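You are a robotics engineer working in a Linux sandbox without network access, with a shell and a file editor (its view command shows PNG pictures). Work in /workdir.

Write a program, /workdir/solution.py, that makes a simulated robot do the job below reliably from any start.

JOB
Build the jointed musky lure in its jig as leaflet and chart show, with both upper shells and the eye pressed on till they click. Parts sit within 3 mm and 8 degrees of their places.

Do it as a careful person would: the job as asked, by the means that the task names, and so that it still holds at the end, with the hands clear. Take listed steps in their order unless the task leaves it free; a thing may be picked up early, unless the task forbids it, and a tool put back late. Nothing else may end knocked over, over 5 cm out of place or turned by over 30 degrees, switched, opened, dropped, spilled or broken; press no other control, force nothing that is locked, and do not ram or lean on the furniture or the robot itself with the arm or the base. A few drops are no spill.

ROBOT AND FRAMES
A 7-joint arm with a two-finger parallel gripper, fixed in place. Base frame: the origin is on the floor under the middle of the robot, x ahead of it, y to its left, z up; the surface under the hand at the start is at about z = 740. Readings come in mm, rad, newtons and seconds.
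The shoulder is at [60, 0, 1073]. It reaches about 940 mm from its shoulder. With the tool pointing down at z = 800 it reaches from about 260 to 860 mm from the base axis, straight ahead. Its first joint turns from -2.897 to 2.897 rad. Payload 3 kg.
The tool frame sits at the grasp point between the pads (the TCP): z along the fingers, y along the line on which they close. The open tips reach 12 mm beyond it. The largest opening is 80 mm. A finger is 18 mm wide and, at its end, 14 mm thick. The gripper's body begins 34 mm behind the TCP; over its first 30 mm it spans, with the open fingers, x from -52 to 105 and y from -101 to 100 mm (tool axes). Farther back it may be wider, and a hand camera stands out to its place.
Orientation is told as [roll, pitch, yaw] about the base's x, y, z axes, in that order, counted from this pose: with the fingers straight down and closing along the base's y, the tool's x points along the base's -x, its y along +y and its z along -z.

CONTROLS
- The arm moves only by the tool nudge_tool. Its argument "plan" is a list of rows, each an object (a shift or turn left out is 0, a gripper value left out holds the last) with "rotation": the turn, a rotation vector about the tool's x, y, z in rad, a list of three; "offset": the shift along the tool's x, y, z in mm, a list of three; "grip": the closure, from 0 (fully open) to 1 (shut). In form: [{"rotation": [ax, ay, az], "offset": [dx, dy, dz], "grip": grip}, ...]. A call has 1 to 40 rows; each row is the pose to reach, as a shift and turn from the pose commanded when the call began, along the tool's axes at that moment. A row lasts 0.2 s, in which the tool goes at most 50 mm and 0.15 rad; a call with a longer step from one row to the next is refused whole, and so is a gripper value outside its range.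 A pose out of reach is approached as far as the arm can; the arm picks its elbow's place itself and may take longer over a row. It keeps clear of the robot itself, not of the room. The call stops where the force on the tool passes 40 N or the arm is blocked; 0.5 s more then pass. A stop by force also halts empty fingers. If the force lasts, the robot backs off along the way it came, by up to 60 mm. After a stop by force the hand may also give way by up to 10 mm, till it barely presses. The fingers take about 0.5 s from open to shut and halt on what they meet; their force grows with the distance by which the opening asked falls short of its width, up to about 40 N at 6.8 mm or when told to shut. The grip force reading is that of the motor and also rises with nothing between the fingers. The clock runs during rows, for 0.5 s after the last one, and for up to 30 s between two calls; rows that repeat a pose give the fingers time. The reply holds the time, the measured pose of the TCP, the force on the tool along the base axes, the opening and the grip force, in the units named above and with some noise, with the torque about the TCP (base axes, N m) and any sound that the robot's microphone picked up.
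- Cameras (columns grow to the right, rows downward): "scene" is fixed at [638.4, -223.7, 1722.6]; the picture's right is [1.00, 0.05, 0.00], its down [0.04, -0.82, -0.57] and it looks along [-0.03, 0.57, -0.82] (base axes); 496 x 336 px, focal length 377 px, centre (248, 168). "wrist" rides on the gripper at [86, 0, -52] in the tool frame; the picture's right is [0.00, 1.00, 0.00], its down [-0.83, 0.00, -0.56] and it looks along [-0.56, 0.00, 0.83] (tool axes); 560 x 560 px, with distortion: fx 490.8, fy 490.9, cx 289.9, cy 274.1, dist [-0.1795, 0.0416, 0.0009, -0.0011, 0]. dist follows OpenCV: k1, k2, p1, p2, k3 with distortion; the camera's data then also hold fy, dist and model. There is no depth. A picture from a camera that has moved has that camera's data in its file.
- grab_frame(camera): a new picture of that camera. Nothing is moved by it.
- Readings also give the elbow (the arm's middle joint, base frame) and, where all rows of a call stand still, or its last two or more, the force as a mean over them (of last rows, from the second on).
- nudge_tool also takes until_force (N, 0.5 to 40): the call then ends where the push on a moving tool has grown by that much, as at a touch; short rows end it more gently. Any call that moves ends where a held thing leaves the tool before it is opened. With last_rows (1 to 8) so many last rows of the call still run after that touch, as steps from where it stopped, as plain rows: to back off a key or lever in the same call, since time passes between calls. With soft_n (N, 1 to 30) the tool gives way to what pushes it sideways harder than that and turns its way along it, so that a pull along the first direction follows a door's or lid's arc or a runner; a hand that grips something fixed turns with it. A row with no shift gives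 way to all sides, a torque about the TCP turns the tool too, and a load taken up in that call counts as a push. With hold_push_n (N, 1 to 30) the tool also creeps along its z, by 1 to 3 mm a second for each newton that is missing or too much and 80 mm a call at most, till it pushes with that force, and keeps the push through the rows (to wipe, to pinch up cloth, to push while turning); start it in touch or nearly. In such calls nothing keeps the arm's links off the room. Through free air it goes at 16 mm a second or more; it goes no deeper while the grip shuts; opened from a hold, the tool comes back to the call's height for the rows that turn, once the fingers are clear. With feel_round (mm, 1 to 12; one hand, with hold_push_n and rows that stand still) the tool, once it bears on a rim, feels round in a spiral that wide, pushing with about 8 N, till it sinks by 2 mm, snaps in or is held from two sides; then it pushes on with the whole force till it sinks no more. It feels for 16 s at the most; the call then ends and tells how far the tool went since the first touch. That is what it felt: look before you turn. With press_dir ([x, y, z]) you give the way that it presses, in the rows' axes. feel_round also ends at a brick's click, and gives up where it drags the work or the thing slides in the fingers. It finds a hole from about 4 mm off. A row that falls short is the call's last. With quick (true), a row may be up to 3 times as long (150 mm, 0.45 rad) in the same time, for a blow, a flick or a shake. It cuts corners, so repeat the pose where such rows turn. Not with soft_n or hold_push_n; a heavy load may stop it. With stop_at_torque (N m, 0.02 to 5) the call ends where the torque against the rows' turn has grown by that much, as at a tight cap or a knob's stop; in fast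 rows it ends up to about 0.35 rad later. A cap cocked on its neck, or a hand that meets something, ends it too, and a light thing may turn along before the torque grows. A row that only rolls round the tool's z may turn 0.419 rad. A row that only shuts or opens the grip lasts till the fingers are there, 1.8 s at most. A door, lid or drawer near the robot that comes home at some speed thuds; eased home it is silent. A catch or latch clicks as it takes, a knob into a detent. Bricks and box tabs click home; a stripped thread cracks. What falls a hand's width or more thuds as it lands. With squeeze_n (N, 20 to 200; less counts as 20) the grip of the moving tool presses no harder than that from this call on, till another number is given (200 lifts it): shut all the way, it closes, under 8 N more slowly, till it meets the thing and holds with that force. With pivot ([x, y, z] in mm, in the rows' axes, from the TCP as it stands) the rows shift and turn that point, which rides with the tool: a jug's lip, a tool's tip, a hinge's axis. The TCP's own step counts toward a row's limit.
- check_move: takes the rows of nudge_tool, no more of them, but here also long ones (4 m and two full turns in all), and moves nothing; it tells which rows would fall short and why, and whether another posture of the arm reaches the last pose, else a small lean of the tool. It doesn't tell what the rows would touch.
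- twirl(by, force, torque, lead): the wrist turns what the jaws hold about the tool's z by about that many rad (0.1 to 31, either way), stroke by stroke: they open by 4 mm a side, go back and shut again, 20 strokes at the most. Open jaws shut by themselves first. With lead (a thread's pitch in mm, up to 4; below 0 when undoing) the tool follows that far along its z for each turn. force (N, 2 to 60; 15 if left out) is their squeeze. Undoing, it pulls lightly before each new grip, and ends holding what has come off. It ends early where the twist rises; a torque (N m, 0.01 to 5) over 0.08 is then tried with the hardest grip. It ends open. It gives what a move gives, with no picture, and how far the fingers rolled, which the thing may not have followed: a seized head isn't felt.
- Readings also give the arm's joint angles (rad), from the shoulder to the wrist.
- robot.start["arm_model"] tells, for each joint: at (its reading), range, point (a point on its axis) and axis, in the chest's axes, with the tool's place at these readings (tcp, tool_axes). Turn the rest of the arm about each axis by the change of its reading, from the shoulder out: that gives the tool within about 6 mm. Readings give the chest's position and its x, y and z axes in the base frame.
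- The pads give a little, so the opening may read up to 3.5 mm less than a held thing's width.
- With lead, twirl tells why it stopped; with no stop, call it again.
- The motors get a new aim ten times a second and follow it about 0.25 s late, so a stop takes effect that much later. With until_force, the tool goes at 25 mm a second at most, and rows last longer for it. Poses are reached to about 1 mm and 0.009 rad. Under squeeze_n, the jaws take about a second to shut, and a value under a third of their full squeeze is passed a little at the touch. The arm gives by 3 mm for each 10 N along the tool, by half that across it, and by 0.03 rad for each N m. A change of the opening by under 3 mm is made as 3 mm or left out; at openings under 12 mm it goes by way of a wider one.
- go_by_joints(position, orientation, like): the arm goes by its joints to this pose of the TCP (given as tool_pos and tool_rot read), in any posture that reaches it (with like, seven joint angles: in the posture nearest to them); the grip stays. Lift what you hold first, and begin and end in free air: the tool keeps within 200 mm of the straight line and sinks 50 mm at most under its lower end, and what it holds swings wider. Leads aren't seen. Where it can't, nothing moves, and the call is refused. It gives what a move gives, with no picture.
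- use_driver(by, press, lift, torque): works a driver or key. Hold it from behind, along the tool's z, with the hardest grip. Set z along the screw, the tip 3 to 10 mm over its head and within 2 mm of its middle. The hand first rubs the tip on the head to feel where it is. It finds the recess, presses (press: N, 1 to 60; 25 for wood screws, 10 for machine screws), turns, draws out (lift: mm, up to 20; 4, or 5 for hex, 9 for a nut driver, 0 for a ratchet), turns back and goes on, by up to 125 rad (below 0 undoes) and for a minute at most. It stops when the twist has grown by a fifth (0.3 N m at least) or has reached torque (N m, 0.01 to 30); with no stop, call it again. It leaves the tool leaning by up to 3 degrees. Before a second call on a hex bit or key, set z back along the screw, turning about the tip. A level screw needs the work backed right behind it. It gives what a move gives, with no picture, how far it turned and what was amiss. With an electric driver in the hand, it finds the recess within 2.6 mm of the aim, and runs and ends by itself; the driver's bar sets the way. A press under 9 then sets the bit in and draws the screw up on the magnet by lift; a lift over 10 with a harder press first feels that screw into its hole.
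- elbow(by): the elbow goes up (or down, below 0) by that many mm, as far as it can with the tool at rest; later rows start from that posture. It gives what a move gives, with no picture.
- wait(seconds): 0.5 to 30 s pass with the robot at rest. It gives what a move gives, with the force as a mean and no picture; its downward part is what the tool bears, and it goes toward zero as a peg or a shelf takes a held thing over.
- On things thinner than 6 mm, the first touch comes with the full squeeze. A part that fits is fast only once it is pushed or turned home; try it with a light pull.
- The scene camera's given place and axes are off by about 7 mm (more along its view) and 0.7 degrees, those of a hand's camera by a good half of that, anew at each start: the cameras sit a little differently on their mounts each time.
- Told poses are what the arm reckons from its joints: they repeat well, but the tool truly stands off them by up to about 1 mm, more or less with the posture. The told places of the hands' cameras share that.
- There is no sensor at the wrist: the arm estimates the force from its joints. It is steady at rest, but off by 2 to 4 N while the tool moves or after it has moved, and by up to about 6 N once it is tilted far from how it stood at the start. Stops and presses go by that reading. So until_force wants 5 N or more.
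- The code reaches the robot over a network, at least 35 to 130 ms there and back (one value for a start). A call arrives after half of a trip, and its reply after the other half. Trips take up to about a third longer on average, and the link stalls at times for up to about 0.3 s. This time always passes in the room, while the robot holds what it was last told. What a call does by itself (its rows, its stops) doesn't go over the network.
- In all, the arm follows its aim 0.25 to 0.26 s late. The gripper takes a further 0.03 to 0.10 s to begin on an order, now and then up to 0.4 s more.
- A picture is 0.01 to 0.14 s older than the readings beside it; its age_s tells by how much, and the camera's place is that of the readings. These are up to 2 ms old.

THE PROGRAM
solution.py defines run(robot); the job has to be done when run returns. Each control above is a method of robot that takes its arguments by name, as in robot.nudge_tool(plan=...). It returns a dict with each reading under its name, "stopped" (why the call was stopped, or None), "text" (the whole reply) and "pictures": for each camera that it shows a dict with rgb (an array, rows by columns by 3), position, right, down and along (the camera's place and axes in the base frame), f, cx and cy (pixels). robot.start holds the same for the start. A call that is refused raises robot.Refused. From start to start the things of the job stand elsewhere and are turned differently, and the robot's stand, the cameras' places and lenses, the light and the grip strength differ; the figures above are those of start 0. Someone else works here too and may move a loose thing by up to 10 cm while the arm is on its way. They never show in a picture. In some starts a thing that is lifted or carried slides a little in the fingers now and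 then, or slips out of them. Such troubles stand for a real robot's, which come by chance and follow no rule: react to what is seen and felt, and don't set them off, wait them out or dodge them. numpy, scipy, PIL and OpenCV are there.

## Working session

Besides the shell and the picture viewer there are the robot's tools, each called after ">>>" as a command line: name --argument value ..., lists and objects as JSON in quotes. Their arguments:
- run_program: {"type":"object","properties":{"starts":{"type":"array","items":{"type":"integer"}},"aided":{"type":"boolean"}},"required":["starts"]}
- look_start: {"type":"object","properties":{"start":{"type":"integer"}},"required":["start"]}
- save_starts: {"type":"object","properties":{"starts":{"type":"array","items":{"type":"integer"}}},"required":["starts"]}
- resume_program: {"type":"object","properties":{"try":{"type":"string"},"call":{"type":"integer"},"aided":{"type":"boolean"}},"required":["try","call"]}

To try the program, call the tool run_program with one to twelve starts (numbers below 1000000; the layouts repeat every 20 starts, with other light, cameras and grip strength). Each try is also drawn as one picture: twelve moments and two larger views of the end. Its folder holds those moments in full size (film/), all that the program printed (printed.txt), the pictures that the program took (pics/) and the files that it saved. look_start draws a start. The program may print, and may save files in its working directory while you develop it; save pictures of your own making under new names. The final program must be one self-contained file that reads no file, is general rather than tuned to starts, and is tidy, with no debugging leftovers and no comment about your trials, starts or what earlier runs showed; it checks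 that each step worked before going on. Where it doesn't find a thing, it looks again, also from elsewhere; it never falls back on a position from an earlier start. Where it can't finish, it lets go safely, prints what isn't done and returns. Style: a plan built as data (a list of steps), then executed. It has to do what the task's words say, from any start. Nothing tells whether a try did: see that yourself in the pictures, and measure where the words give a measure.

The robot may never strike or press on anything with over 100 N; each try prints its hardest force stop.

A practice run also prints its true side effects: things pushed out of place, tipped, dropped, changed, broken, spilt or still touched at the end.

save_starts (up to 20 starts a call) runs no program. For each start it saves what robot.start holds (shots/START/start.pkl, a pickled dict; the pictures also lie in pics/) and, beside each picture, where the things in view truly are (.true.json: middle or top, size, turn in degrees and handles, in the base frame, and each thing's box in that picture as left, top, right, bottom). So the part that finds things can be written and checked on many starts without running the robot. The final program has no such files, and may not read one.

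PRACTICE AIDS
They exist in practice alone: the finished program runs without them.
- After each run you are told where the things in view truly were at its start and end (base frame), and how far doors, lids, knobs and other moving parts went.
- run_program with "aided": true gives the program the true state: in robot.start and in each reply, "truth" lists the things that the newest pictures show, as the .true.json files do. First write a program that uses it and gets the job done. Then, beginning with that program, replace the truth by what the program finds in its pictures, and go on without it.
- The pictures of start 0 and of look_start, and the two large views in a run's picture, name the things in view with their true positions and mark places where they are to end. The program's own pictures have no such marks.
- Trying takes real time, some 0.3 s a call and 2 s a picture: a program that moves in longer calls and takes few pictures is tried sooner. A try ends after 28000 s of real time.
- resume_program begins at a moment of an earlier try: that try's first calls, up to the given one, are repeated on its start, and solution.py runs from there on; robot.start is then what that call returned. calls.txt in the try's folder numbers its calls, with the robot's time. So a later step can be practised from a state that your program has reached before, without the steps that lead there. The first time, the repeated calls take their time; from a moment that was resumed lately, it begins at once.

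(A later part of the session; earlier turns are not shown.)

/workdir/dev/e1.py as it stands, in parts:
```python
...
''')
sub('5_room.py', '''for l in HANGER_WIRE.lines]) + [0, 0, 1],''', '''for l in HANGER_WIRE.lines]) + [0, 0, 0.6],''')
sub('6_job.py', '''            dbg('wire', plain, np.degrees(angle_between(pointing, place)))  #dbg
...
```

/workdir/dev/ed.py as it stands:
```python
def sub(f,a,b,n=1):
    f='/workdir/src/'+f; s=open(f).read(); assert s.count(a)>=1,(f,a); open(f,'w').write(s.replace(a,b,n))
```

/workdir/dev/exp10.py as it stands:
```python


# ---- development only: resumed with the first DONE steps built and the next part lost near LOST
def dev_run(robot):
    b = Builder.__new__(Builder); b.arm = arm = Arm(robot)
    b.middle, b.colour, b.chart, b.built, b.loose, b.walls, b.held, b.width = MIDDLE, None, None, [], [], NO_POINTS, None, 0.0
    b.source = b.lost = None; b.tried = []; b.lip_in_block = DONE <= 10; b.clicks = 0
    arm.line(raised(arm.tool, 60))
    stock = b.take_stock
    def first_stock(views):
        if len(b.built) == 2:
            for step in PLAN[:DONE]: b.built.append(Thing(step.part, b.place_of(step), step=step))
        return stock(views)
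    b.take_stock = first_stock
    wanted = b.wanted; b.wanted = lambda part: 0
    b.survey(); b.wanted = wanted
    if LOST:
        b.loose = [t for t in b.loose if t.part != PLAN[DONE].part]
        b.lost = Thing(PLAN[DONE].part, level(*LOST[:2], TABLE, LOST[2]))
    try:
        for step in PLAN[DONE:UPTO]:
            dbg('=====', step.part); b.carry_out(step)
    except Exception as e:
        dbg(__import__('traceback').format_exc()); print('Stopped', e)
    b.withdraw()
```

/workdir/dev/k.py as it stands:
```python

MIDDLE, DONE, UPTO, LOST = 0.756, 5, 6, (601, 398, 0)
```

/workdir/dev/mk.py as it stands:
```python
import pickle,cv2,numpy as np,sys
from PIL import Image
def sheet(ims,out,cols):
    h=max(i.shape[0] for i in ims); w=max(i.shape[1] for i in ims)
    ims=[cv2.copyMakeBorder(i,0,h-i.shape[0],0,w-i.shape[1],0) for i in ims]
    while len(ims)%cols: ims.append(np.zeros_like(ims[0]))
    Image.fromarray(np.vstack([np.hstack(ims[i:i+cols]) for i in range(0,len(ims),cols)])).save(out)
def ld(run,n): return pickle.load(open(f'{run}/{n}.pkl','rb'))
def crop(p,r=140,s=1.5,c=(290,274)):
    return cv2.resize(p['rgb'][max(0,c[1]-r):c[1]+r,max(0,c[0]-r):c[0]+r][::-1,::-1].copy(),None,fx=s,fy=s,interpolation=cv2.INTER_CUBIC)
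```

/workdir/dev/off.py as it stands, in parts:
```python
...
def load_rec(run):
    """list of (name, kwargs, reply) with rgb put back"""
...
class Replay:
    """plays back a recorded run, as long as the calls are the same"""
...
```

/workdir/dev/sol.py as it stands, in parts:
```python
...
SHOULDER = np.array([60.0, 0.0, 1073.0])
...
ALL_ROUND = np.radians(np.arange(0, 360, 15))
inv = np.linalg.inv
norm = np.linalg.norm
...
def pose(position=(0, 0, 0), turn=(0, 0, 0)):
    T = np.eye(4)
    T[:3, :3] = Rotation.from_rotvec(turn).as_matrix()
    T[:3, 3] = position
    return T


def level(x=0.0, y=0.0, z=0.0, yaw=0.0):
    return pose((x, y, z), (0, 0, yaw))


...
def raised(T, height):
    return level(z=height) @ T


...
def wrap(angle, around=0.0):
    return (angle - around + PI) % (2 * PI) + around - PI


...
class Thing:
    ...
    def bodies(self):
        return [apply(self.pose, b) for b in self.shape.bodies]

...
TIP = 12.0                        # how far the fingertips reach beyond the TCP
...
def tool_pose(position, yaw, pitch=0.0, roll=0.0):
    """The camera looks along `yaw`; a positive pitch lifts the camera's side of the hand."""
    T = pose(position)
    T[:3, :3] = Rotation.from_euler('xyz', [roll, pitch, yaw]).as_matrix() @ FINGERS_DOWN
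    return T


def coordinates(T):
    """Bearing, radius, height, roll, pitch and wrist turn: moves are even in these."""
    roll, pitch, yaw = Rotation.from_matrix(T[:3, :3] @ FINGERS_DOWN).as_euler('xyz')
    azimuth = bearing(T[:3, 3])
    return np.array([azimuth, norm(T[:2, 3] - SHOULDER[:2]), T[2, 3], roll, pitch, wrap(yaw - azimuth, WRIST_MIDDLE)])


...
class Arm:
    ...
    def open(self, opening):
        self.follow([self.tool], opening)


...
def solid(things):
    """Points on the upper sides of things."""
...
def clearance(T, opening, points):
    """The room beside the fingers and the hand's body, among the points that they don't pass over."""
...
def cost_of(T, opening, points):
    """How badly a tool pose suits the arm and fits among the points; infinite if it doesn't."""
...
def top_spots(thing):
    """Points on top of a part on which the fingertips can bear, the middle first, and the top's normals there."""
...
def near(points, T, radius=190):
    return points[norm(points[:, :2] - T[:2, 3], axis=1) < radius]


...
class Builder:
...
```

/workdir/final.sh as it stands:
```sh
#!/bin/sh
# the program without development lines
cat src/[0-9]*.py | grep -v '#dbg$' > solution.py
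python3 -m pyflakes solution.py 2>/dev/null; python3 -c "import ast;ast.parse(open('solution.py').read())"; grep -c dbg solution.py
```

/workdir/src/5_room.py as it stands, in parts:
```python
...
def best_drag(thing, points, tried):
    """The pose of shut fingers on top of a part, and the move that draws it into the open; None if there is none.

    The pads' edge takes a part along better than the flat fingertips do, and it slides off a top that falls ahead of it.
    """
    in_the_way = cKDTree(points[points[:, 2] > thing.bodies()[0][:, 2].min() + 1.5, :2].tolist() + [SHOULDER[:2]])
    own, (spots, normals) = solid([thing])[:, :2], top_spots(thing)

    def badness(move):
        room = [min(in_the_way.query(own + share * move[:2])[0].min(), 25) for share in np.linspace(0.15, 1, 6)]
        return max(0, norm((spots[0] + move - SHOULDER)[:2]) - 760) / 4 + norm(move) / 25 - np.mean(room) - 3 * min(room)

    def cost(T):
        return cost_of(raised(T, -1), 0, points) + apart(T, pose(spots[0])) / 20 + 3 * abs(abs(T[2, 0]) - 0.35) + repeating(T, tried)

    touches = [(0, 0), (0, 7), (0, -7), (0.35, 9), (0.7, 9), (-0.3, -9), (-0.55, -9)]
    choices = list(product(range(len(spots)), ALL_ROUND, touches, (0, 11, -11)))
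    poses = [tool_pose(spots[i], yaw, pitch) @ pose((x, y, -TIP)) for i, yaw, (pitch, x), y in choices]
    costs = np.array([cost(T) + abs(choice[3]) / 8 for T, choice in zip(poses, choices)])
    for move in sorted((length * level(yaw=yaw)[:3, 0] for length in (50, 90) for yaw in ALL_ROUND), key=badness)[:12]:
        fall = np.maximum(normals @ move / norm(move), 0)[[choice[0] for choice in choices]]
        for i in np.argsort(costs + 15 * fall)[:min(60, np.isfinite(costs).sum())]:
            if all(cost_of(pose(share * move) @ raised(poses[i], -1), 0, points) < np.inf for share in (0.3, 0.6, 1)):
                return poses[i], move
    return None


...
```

```bash
cd /workdir && dev/lg.sh 044_start140 | cut -c1-260 | head -24; cat src/4_arm.py | sed -n 1,75p
```

```text
[23 310s] calibrated 0.77 [527.87 427.83] -45.06 [-4.24 0.86 0.49] [-0.02 -0.25 0.4] [86.33 -0.12 -52.22] [0.63 -0.28 0.09] 1
[23 310s] ===== large slug
[24 310s] elbow [298. 38. 1292.9] [231.1, 115.1, 1327.0] [0.483, 0.431, 0.272, 2.03, -0.195, 0.599, -3.011]
[34 335s] inspect large slug large slug [601. 398. 740.] 0 4 -> None
[42 375s] inspect large slug large slug [691.15 612.56 740.] 0.19 4 -> None
[64 443s] inspect large slug large slug [732.14 465.87 740.] 0.58 4 -> (array([730.94, 456.72, 749.99]), 0.58, 90, True, '| true [0.8 0.6] dz 14.0 dyaw 179 tilt 90')
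[64 443s] drag large slug None
[64 443s] TROUBLE there was no room to take the large slug
[75 475s] inspect large slug large slug [730.94 456.72 749.99] 0 4 -> (array([730.93, 456.65, 749.99]), 0.59, 90, True, '| true [0.8 0.6] dz 14.0 dyaw 179 tilt 90')
[75 475s] drag large slug None
[75 475s] TROUBLE there was no room to take the large slug
[86 501s] inspect large slug large slug [729.94 465.07 740.] 0.37 4 -> (array([728.6 , 472.47, 749.98]), 0.57, 90, True, '| true [0.7 0.6] dz 14.0 dyaw -1 tilt 90')
[86 501s] drag large slug None
[86 501s] TROUBLE there was no room to take the large slug
[97 534s] inspect large slug large slug [728.6 472.47 749.98] 0 4 -> (array([728.6 , 472.42, 749.98]), 0.56, 90, True, '| true [0.8 0.5] dz 14.0 dyaw -0 tilt 90')
[97 534s] drag large slug None
[97 534s] TROUBLE there was no room to take the large slug
[108 560s] inspect large slug large slug [729.94 465.13 740.] 0.41 4 -> (array([730.96, 456.72, 749.94]), 0.59, 90, True, '| true [0.9 0.6] dz 13.9 dyaw 179 tilt 90')
[108 560s] drag large slug None
[108 560s] TROUBLE there was no room to take the large slug
[119 593s] inspect large slug large slug [730.04 465.16 740.] 0.44 4 -> (array([728.63, 472.47, 749.99]), 0.54, 90, True, '| true [0.8 0.6] dz 14.0 dyaw -1 tilt 90')
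[119 593s] drag large slug None
[119 593s] TROUBLE there was no room to take the large slug
[130 647s] inspect large slug large slug [728.91 466.19 740.] 0.42 4 -> (array([730.88, 456.78, 749.92]), 0.61, 90, True, '| true [0.8 0.7] dz 13.9 dyaw -1 tilt 90')
# ---------------------------------------------------------------- the arm

FINGERS_DOWN = np.diag([-1.0, 1.0, -1.0])
TIP = 12.0                        # how far the fingertips reach beyond the TCP
WRIST_MIDDLE, WRIST_SPAN = 0.78, 2.75   # the hand's yaw, less its bearing, that the last joint allows
STRETCH_LIMIT = 714.0             # from the shoulder to the wrist
GIVE = np.array([0.15, 0.15, 0.3])      # mm for each newton, with the fingers down
PADS_GIVE = 1.8


class Trouble(Exception):
    """A move or a check went wrong, and the step has to be taken up again."""


def tool_pose(position, yaw, pitch=0.0, roll=0.0):
    """The camera looks along `yaw`; a positive pitch lifts the camera's side of the hand."""
    T = pose(position)
    T[:3, :3] = Rotation.from_euler('xyz', [roll, pitch, yaw]).as_matrix() @ FINGERS_DOWN
    return T


def coordinates(T):
    """Bearing, radius, height, roll, pitch and wrist turn: moves are even in these."""
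    roll, pitch, yaw = Rotation.from_matrix(T[:3, :3] @ FINGERS_DOWN).as_euler('xyz')
    azimuth = bearing(T[:3, 3])
    return np.array([azimuth, norm(T[:2, 3] - SHOULDER[:2]), T[2, 3], roll, pitch, wrap(yaw - azimuth, WRIST_MIDDLE)])


def from_coordinates(c):
    return tool_pose(polar(*c[:3]), c[0] + c[5], c[4], c[3])


def stretch(T):
    to_flange = T[:3, 3] - 207 * T[:3, 2] - SHOULDER
    along = to_flange @ T[:3, 2]
    return np.hypot(along, norm(to_flange - along * T[:3, 2]) - 88)


def strain(T):
    """The cost of a tool pose near the arm's limits; infinite beyond them."""
    if stretch(T) > STRETCH_LIMIT or norm(T[:2, 3]) < 290 or T[2, 2] > 0:
        return np.inf
    roll, pitch, twist = coordinates(T)[3:]
    if abs(twist - WRIST_MIDDLE) > WRIST_SPAN or abs(roll) > 0.6 or pitch < -0.62 or (pitch > 0.75 and abs(twist) > 1.7):
        return np.inf
    twist = abs(twist - WRIST_MIDDLE)
    return max(0, stretch(T) - 700) / 10 + 0.2 * twist + max(0, twist - 2.1)


def between(A, B, share):
    turn = Rotation.from_matrix(B[:3, :3] @ A[:3, :3].T).as_rotvec()
    T = pose(turn=share * turn) @ A
    T[:3, 3] = A[:3, 3] + share * (B[:3, 3] - A[:3, 3])
    return T


def angle_between(A, B):
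    return Rotation.from_matrix(B[:3, :3] @ A[:3, :3].T).magnitude()


class Arm:
    def __init__(self, robot):
        self.robot, self.rig = robot, Rig()
        self.bias = np.zeros(3)
        self.pairs = []
        self.clicks = 0       # the clicks heard, less those that a pop has undone
        self.pops = 0
        self.take(robot.start)
        self.rig.told = inv(self.tool) @ told_camera(robot.start['pictures']['wrist'])

    def take(self, reply):
        roll, pitch, yaw = reply['tool_rot']
        self.reply, self.opening = reply, reply['gripper_width']
        self.tool = tool_pose(reply['tool_pos'] + self.bias, yaw, pitch, roll)
        heard = str(reply.get('heard', ''))
```

```bash
cd /workdir/dev && cat > t94.py <<'E'
from off import *
import sol
src=open('/workdir/dev/k.py').read()+open('/workdir/dev/exp10.py').read()
ns=sol.__dict__; exec(src,ns)
class Stop(BaseException): pass
def drag(self,thing):
    pickle.dump((self.built,self.loose,self.walls,thing,self.arm.tool),open('/workdir/dev/s140.pkl','wb'))
    raise Stop
sol.Builder.drag=drag
try: ns['dev_run'](Replay('/workdir/runs/044_start140'))
except Stop: pass
built,loose,walls,thing,tool=pickle.load(open('s140.pkl','rb'))
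for t in loose: print(t.name,t.pose[:3,3],round(t.quality,2))
w=near(walls[walls[:,2]<750],thing.pose,80); print(w.round().tolist())
E
time python3 t94.py
```

```text
block with lip [731.99 366.86 745.  ] 0.82
upper tail shell [746.6  210.11 740.  ] 0.81
upper head shell [899.66 124.58 740.  ] 0.69
wire hanger [439.6  308.39 740.  ] 0.68
wire hanger [324.63 480.71 740.  ] 0.66
wire hanger [472.89 583.48 740.  ] 0.7
wire hanger [430.39 726.99 740.  ] 0.74
glass eye [695.45 293.93 740.  ] 0.9
large slug [730.94 456.72 749.99] 0.58
[[793.0, 414.0, 748.0], [788.0, 419.0, 748.0], [783.0, 424.0, 748.0], [778.0, 429.0, 748.0], [773.0, 433.0, 748.0], [769.0, 439.0, 748.0], [762.0, 443.0, 748.0], [757.0, 447.0, 748.0], [753.0, 453.0, 748.0], [748.0, 457.0, 748.0], [743.0, 461.0, 748.0], [737.0, 466.0, 748.0], [730.0, 469.0, 748.0], [727.0, 474.0, 748.0], [723.0, 480.0, 748.0], [719.0, 485.0, 748.0], [715.0, 490.0, 748.0], [709.0, 494.0, 748.0], [705.0, 499.0, 748.0], [703.0, 506.0, 748.0], [702.0, 513.0, 748.0], [706.0, 525.0, 748.0]]
real	1m11.056s
user	1m8.470s
sys	0m0.867s
```

```bash
cd /workdir/dev && cat > t95.py <<'E'
from off import *
built,loose,walls,thing,tool=pickle.load(open('s140.pkl','rb'))
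pts=np.vstack([solid([t for t in built+loose if t.name!='large slug']),walls]); pts=near(pts,thing.pose,300)
spots,normals=top_spots(thing); print(spots,normals)
for pitch in (-0.55,-0.42,-0.3,-0.22,-0.15,-0.08,0,0.15,0.35):
  for roll in (0,0.3,-0.3):
    for x in (-9,-4,0,4,9):
        ok=[(round(np.degrees(yaw)),y) for yaw in ALL_ROUND for y in (0,11,-11) if cost_of(raised(tool_pose(spots[0],yaw,pitch,roll)@pose((x,y,-TIP)),-1),0,pts)<np.inf]
        if ok: print(pitch,roll,x,ok)
E
python3 t95.py
```

```text
[[729.79 464.64 759.95]] [[-0.09 -0.01  1.  ]]
-0.55 -0.3 -9 [(30, -11), (45, -11)]
-0.55 -0.3 -4 [(30, -11), (45, -11)]
-0.55 -0.3 0 [(30, -11)]
-0.55 -0.3 4 [(30, 0), (30, 11), (30, -11)]
-0.42 0 -9 [(45, 0), (45, 11)]
-0.42 0 9 [(15, 11)]
-0.42 -0.3 -9 [(45, -11), (60, 0), (60, -11), (75, 11)]
-0.42 -0.3 -4 [(45, -11), (60, 0), (60, 11), (60, -11)]
-0.42 -0.3 0 [(45, 0), (45, 11), (45, -11), (60, 0), (60, -11)]
-0.42 -0.3 4 [(45, 0), (45, 11), (45, -11)]
-0.42 -0.3 9 [(30, 0), (30, 11), (30, -11), (45, 0), (45, -11)]
-0.3 0 0 [(45, 0), (45, 11)]
-0.3 0 4 [(30, 0), (30, 11), (30, -11), (45, 0), (45, 11)]
-0.3 -0.3 -9 [(60, -11)]
-0.3 -0.3 -4 [(60, -11)]
-0.3 -0.3 0 [(45, 0), (45, 11), (45, -11), (60, 0), (60, 11), (60, -11)]
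-0.3 -0.3 4 [(45, 0), (45, 11), (45, -11), (60, 0), (60, 11), (60, -11)]
-0.3 -0.3 9 [(45, 0), (45, 11), (45, -11), (60, -11), (75, 0)]
-0.22 0 0 [(45, 0), (45, 11), (45, -11)]
-0.22 0 4 [(45, 0), (45, 11), (45, -11)]
-0.22 0 9 [(30, 0), (30, 11), (30, -11), (45, 0), (45, 11), (45, -11)]
-0.22 -0.3 0 [(60, 0), (60, 11), (60, -11)]
-0.22 -0.3 4 [(45, 0), (45, 11), (45, -11), (60, 0), (60, 11), (60, -11)]
-0.22 -0.3 9 [(45, 0), (45, 11), (45, -11), (60, 0), (60, 11), (60, -11)]
-0.15 0 9 [(45, 0), (45, 11), (45, -11)]
-0.15 -0.3 4 [(60, 0), (60, 11)]
-0.15 -0.3 9 [(45, 0), (45, 11), (45, -11), (60, 0), (60, 11), (60, -11)]
```

```bash
cd /workdir/dev && cat > e142.py <<'E'
from ed import sub
sub('5_room.py', """    touches = [(0, 0), (0, 7), (0, -7), (0.35, 9), (0.7, 9), (-0.3, -9), (-0.55, -9)]
""", """    touches = [(0, 0), (0, 7), (0, -7), (0.35, 9), (0.7, 9), (-0.15, -9), (-0.3, -9), (-0.42, -9), (-0.55, -9)]
""")
E
python3 e142.py; cat > t96.py <<'E'
from off import *
built,loose,walls,thing,tool=pickle.load(open('s140.pkl','rb'))
pts=np.vstack([solid([t for t in built+loose if t.name!='large slug']),walls]); pts=near(pts,thing.pose,300)
p=best_drag(thing,pts,[]); print(p and (np.degrees(coordinates(p[0])[3:]),p[0][:3,3],p[1]))
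E
python3 t96.py; cd ..; printf '\nMIDDLE, DONE, UPTO, LOST = 0.756, 5, 6, (720, 460, 0)\n' > dev/k.py && ./build.sh dev/k.py dev/exp10.py dev/dbg.py
```

```text
None
```

```bash
cd /workdir/dev && cat > e143.py <<'E'
from ed import sub
sub('5_room.py', """    for move in sorted((length * level(yaw=yaw)[:3, 0] for length in (50, 90) for yaw in ALL_ROUND), key=badness)[:12]:
""", """    moves = sorted((length * level(yaw=yaw)[:3, 0] for length in (50, 90) for yaw in ALL_ROUND), key=badness)[:12]
    for move in moves + [0.35 * move for move in moves]:
""")
E
python3 e143.py; python3 t96.py; cd ..; ./build.sh dev/k.py dev/exp10.py dev/dbg.py
```

```text
None
```

```bash
cd /workdir/dev && cat >> t96.py <<'E'
spots,normals=top_spots(thing)
T=tool_pose(spots[0],np.radians(45),-0.42)@pose((-9,0,-TIP))
for yaw in ALL_ROUND:
    d=level(yaw=yaw)[:3,0]
    print(round(np.degrees(yaw)),[(round(clearance(pose(L*d)@raised(T,-1),0,pts),1)) for L in (0,6,12,18,30,50)])
in_the_way = cKDTree(pts[pts[:, 2] > thing.bodies()[0][:, 2].min() + 1.5, :2].tolist() + [SHOULDER[:2]])
own=solid([thing])[:, :2]
def badness(move):
    room = [min(in_the_way.query(own + share * move[:2])[0].min(), 25) for share in np.linspace(0.15, 1, 6)]
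    return max(0, norm((spots[0] + move - SHOULDER)[:2]) - 760) / 4 + norm(move) / 25 - np.mean(room) - 3 * min(room)
print([(round(np.degrees(np.arctan2(m[1],m[0]))),round(norm(m))) for m in sorted((length * level(yaw=yaw)[:3, 0] for length in (50, 90) for yaw in ALL_ROUND), key=badness)[:12]])
E
python3 t96.py
```

```text
None
0 [np.float64(2.3), np.float64(-6.7), np.float64(-6.0), np.float64(-14.0), np.float64(-21.8), np.float64(-46.7)]
15 [np.float64(2.3), np.float64(-5.8), np.float64(-11.9), np.float64(-16.6), np.float64(-26.1), np.float64(-51.9)]
30 [np.float64(2.3), np.float64(-7.8), np.float64(-13.0), np.float64(-18.3), np.float64(-28.9), np.float64(-51.0)]
45 [np.float64(2.3), np.float64(-7.6), np.float64(-13.4), np.float64(-18.8), np.float64(-29.8), np.float64(-50.3)]
60 [np.float64(2.3), np.float64(-6.7), np.float64(-13.0), np.float64(-18.3), np.float64(-28.9), np.float64(-51.8)]
75 [np.float64(2.3), np.float64(-6.9), np.float64(-11.9), np.float64(-16.6), np.float64(-26.1), np.float64(-51.9)]
90 [np.float64(2.3), np.float64(-7.7), np.float64(-4.8), np.float64(-14.0), np.float64(-21.8), np.float64(-46.7)]
105 [np.float64(2.3), np.float64(-7.9), np.float64(-7.1), np.float64(-10.6), np.float64(-16.1), np.float64(-25.2)]
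120 [np.float64(2.3), np.float64(3.2), np.float64(-3.8), np.float64(-4.5), np.float64(-7.3), np.float64(-14.2)]
135 [np.float64(2.3), np.float64(2.3), np.float64(2.3), np.float64(2.3), np.float64(2.3), np.float64(7.5)]
150 [np.float64(2.3), np.float64(0.9), np.float64(-0.5), np.float64(-1.9), np.float64(-1.9), np.float64(12.2)]
165 [np.float64(2.3), np.float64(-0.4), np.float64(-2.8), np.float64(-1.3), np.float64(-2.5), np.float64(5.4)]
180 [np.float64(2.3), np.float64(-1.6), np.float64(-3.0), np.float64(-2.6), np.float64(-1.8), np.float64(-1.9)]
195 [np.float64(2.3), np.float64(-2.4), np.float64(-2.6), np.float64(-2.8), np.float64(-1.9), np.float64(15.2)]
210 [np.float64(2.3), np.float64(-3.0), np.float64(-1.5), np.float64(-2.6), np.float64(-2.5), np.float64(15.5)]
225 [np.float64(2.3), np.float64(-2.8), np.float64(-1.9), np.float64(-2.9), np.float64(-1.3), np.float64(15.8)]
240 [np.float64(2.3), np.float64(-3.0), np.float64(-1.5), np.float64(-2.6), np.float64(-2.5), np.float64(15.5)]
255 [np.float64(2.3), np.float64(-2.4), np.float64(-2.6), np.float64(-2.8), np.float64(-7.6), np.float64(14.7)]
270 [np.float64(2.3), np.float64(-1.6), np.float64(-3.0), np.float64(-5.3), np.float64(-13.8), np.float64(-28.0)]
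285 [np.float64(2.3), np.float64(-0.4), np.float64(-3.0), np.float64(-8.2), np.float64(-18.6), np.float64(-35.9)]
300 [np.float64(2.3), np.float64(0.9), np.float64(-4.2), np.float64(-10.0), np.float64(-21.6), np.float64(-40.3)]
315 [np.float64(2.3), np.float64(1.4), np.float64(-4.6), np.float64(-10.6), np.float64(-22.6), np.float64(-38.8)]
330 [np.float64(2.3), np.float64(1.6), np.float64(-4.2), np.float64(-10.0), np.float64(-20.9), np.float64(-35.0)]
345 [np.float64(2.3), np.float64(-7.4), np.float64(-7.6), np.float64(-10.6), np.float64(-17.3), np.float64(-28.2)]
[(-135, 90), (-120, 90), (-150, 90), (-165, 90), (180, 90), (165, 90), (-120, 50), (-165, 50), (-150, 50), (-135, 50), (180, 50), (-105, 50)]
```

```bash
cd /workdir/dev; cat verify.py; cat > t97.py <<'E'
from off import *
for run in sorted(glob.glob('/workdir/runs/0[2-4]*')):
    if not os.path.exists(run+'/rec.pkl') or not os.path.exists(run+'/log.txt'): continue
    log=open(run+'/log.txt').read()
    outs=[l for l in log.split('\n') if 'lip out' in l]
    if not outs: continue
    rec=load_rec(run)
    tr=[L['truth'] for n,k,L in rec if L.get('truth')]
    if not tr: continue
    lip=[t for T in tr for t in T if t['name']=='diving lip'][-1]; hd=[t for T in tr for t in T if t['name']=='lower head shell'][-1]
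    d=(inv(level(*hd['centre'][:2],0,np.radians(hd['yaw'])))@[*lip['centre'][:2],0,1])[:2]
    y=np.degrees(wrap(2*np.radians(lip['yaw']-hd['yaw']))/2)
    print(os.path.basename(run),len(outs),d.round(1),'yaw %.0f tilt %s'%(y,lip['tilt']),'|',[l.split('] ')[2].split(' |')[0] for l in outs]) if abs(y)>1.5 or lip['tilt']>2 or len(outs)>2 else print('.',end='')
E
python3 t97.py
```

```text
"""worst true offsets at the end of aided runs, and sounds heard"""
import sys,re; sys.path.insert(0,'/workdir/dev')
from rel import *
for name in sys.argv[1:]:
    name=name.split('/')[-1]; rec=load_rec('/workdir/runs/'+name)
    s=rel(rec[max(i for i,r in enumerate(rec) if r[2].get('truth'))][2]['truth'])
    items=re.findall(r'(\w+)\(([^)]*)\)',s)
    off=max(np.hypot(*map(float,v.split(',')[:2])) for _,v in items)
    turn=max([abs(float(x[1:])) for _,v in items for x in v.split(',') if x[0] in 'yT']+[0])
    zs=sorted({x for _,v in items for x in v.split(',') if x[0]=='z'})
    print(name,len(items),'off',round(off,1),'turn',turn,' '.join(zs),[L['heard'] for n,k,L in rec if L.get('heard')])
.020_start51 3 [ 46.  -33.2] yaw 0 tilt 0 | ['-5.07', '-4.17', '-3.8']
.021_start60 3 [ 46.7 -32.5] yaw 1 tilt 0 | ['2.56', '3.26', '1.93']
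021_start61 3 [ 46.  -33.2] yaw 1 tilt 0 | ['0.27', '-0.24', '-0.53']
...022_start63 2 [ 46.  -31.8] yaw 2 tilt 0 | ['-0.16', '2.02']
022_start66 2 [ 46.7 -33.9] yaw 2 tilt 0 | ['-0.39', '2.96']
022_start67 3 [ 46.  -33.2] yaw 0 tilt 0 | ['0.68', '2.33', '1.86']
022_start68 3 [ 45.3 -32.5] yaw 0 tilt 0 | ['-0.67', '-0.85', '-2.84']
022_start69 3 [ 46.  -31.8] yaw 1 tilt 0 | ['-5.19', '-4.17', '-2.21']
.022_start73 3 [ 46.7 -32.5] yaw 0 tilt 0 | ['-1.65', '0.38', '0.34']
023_start71 3 [ 46.  -33.2] yaw 0 tilt 0 | ['-4.1', '-2.54', '-2.49']
023_start72 3 [ 47.4 -33.2] yaw 5 tilt 0 | ['5.85', '6.61', '7.55']
..023_start76 3 [ 46.7 -32.5] yaw 0 tilt 0 | ['-1.88', '-0.68', '0.01']
023_start78 3 [ 45.3 -33.9] yaw -1 tilt 0 | ['-0.45', '-0.72', '-2.64']
.025_start117 3 [ 46.7 -32.5] yaw 1 tilt 0 | ['0.34', '-0.16', '-0.64']
...025_start83 2 [ 46.  -33.2] yaw 2 tilt 0 | ['1.43', '2.04']
.....028_start88 2 [ 46.7 -32.5] yaw 2 tilt 0 | ['2.27', '1.87']
.......029_start94 3 [ 46.7 -32.5] yaw 0 tilt 0 | ['0.15', '0.03', '-0.5']
029_start95 3 [ 46.7 -32.5] yaw 1 tilt 0 | ['0.38', '0.1', '0.51']
.029_start98 3 [ 46.7 -32.5] yaw 0 tilt 0 | ['0.03', '-0.13', '-0.25']
.031_start100 3 [ 46.7 -32.5] yaw 1 tilt 0 | ['-0.27', '1.06', '0.19']
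031_start101 2 [ 46.  -33.2] yaw 2 tilt 0 | ['0.52', '0.83']
....031_start106 3 [ 46.  -31.8] yaw 1 tilt 0 | ['-0.26', '1.48', '1.27']
031_start95 2 [ 46.7 -33.9] yaw 2 tilt 0 | ['1.63', '2.13']
.033_start121 3 [ 46.7 -32.5] yaw 0 tilt 0 | ['-0.22', '0.07', '0.0']
.....033_start127 3 [ 45.3 -33.9] yaw -1 tilt 0 | ['-1.79', '-0.47', '-0.14']
.033_start129 3 [ 47.4 -31.8] yaw 2 tilt 0 | ['2.32', '1.93', '1.22']
.033_start2000 3 [ 45.3 -32.5] yaw -1 tilt 0 | ['-1.46', '-1.46', '-1.22']
..042_start131 2 [ 46.  -33.2] yaw -2 tilt 0 | ['-1.61', '-0.91']
042_start133 3 [ 46.  -31.8] yaw -1 tilt 0 | ['-0.37', '-2.64', '-1.43']
042_start134 3 [ 47.4 -31.8] yaw 2 tilt 0 | ['1.14', '1.28', '0.89']
043_start135 3 [ 46.7 -32.5] yaw 0 tilt 180 | ['0.07', '1.36', '0.01']
043_start136 3 [ 46.  -31.8] yaw 1 tilt 0 | ['0.22', '1.35', '0.65']
.043_start138 3 [ 46.7 -31.1] yaw 1 tilt 0 | ['0.8', '1.19', '1.06']
043_start139 3 [ 48.1 -33.9] yaw 6 tilt 0 | ['5.5', '4.95', '5.95']
043_start141 3 [ 46.7 -32.5] yaw 0 tilt 0 | ['-0.94', '-0.42', '-0.6']
.
```

```bash
cd /workdir && ./final.sh && cp solution.py dev/final_045.py && grep -c "" solution.py && grep -n "dbg\|pickle\|open(" solution.py | grep -v "arm.open\|def open\|self.open" ; python3 -c "import ast;ast.parse(open('solution.py').read())"; python3 -m pyflakes solution.py 2>&1 | head
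```

```text
0
python3.13: No module named pyflakes
```

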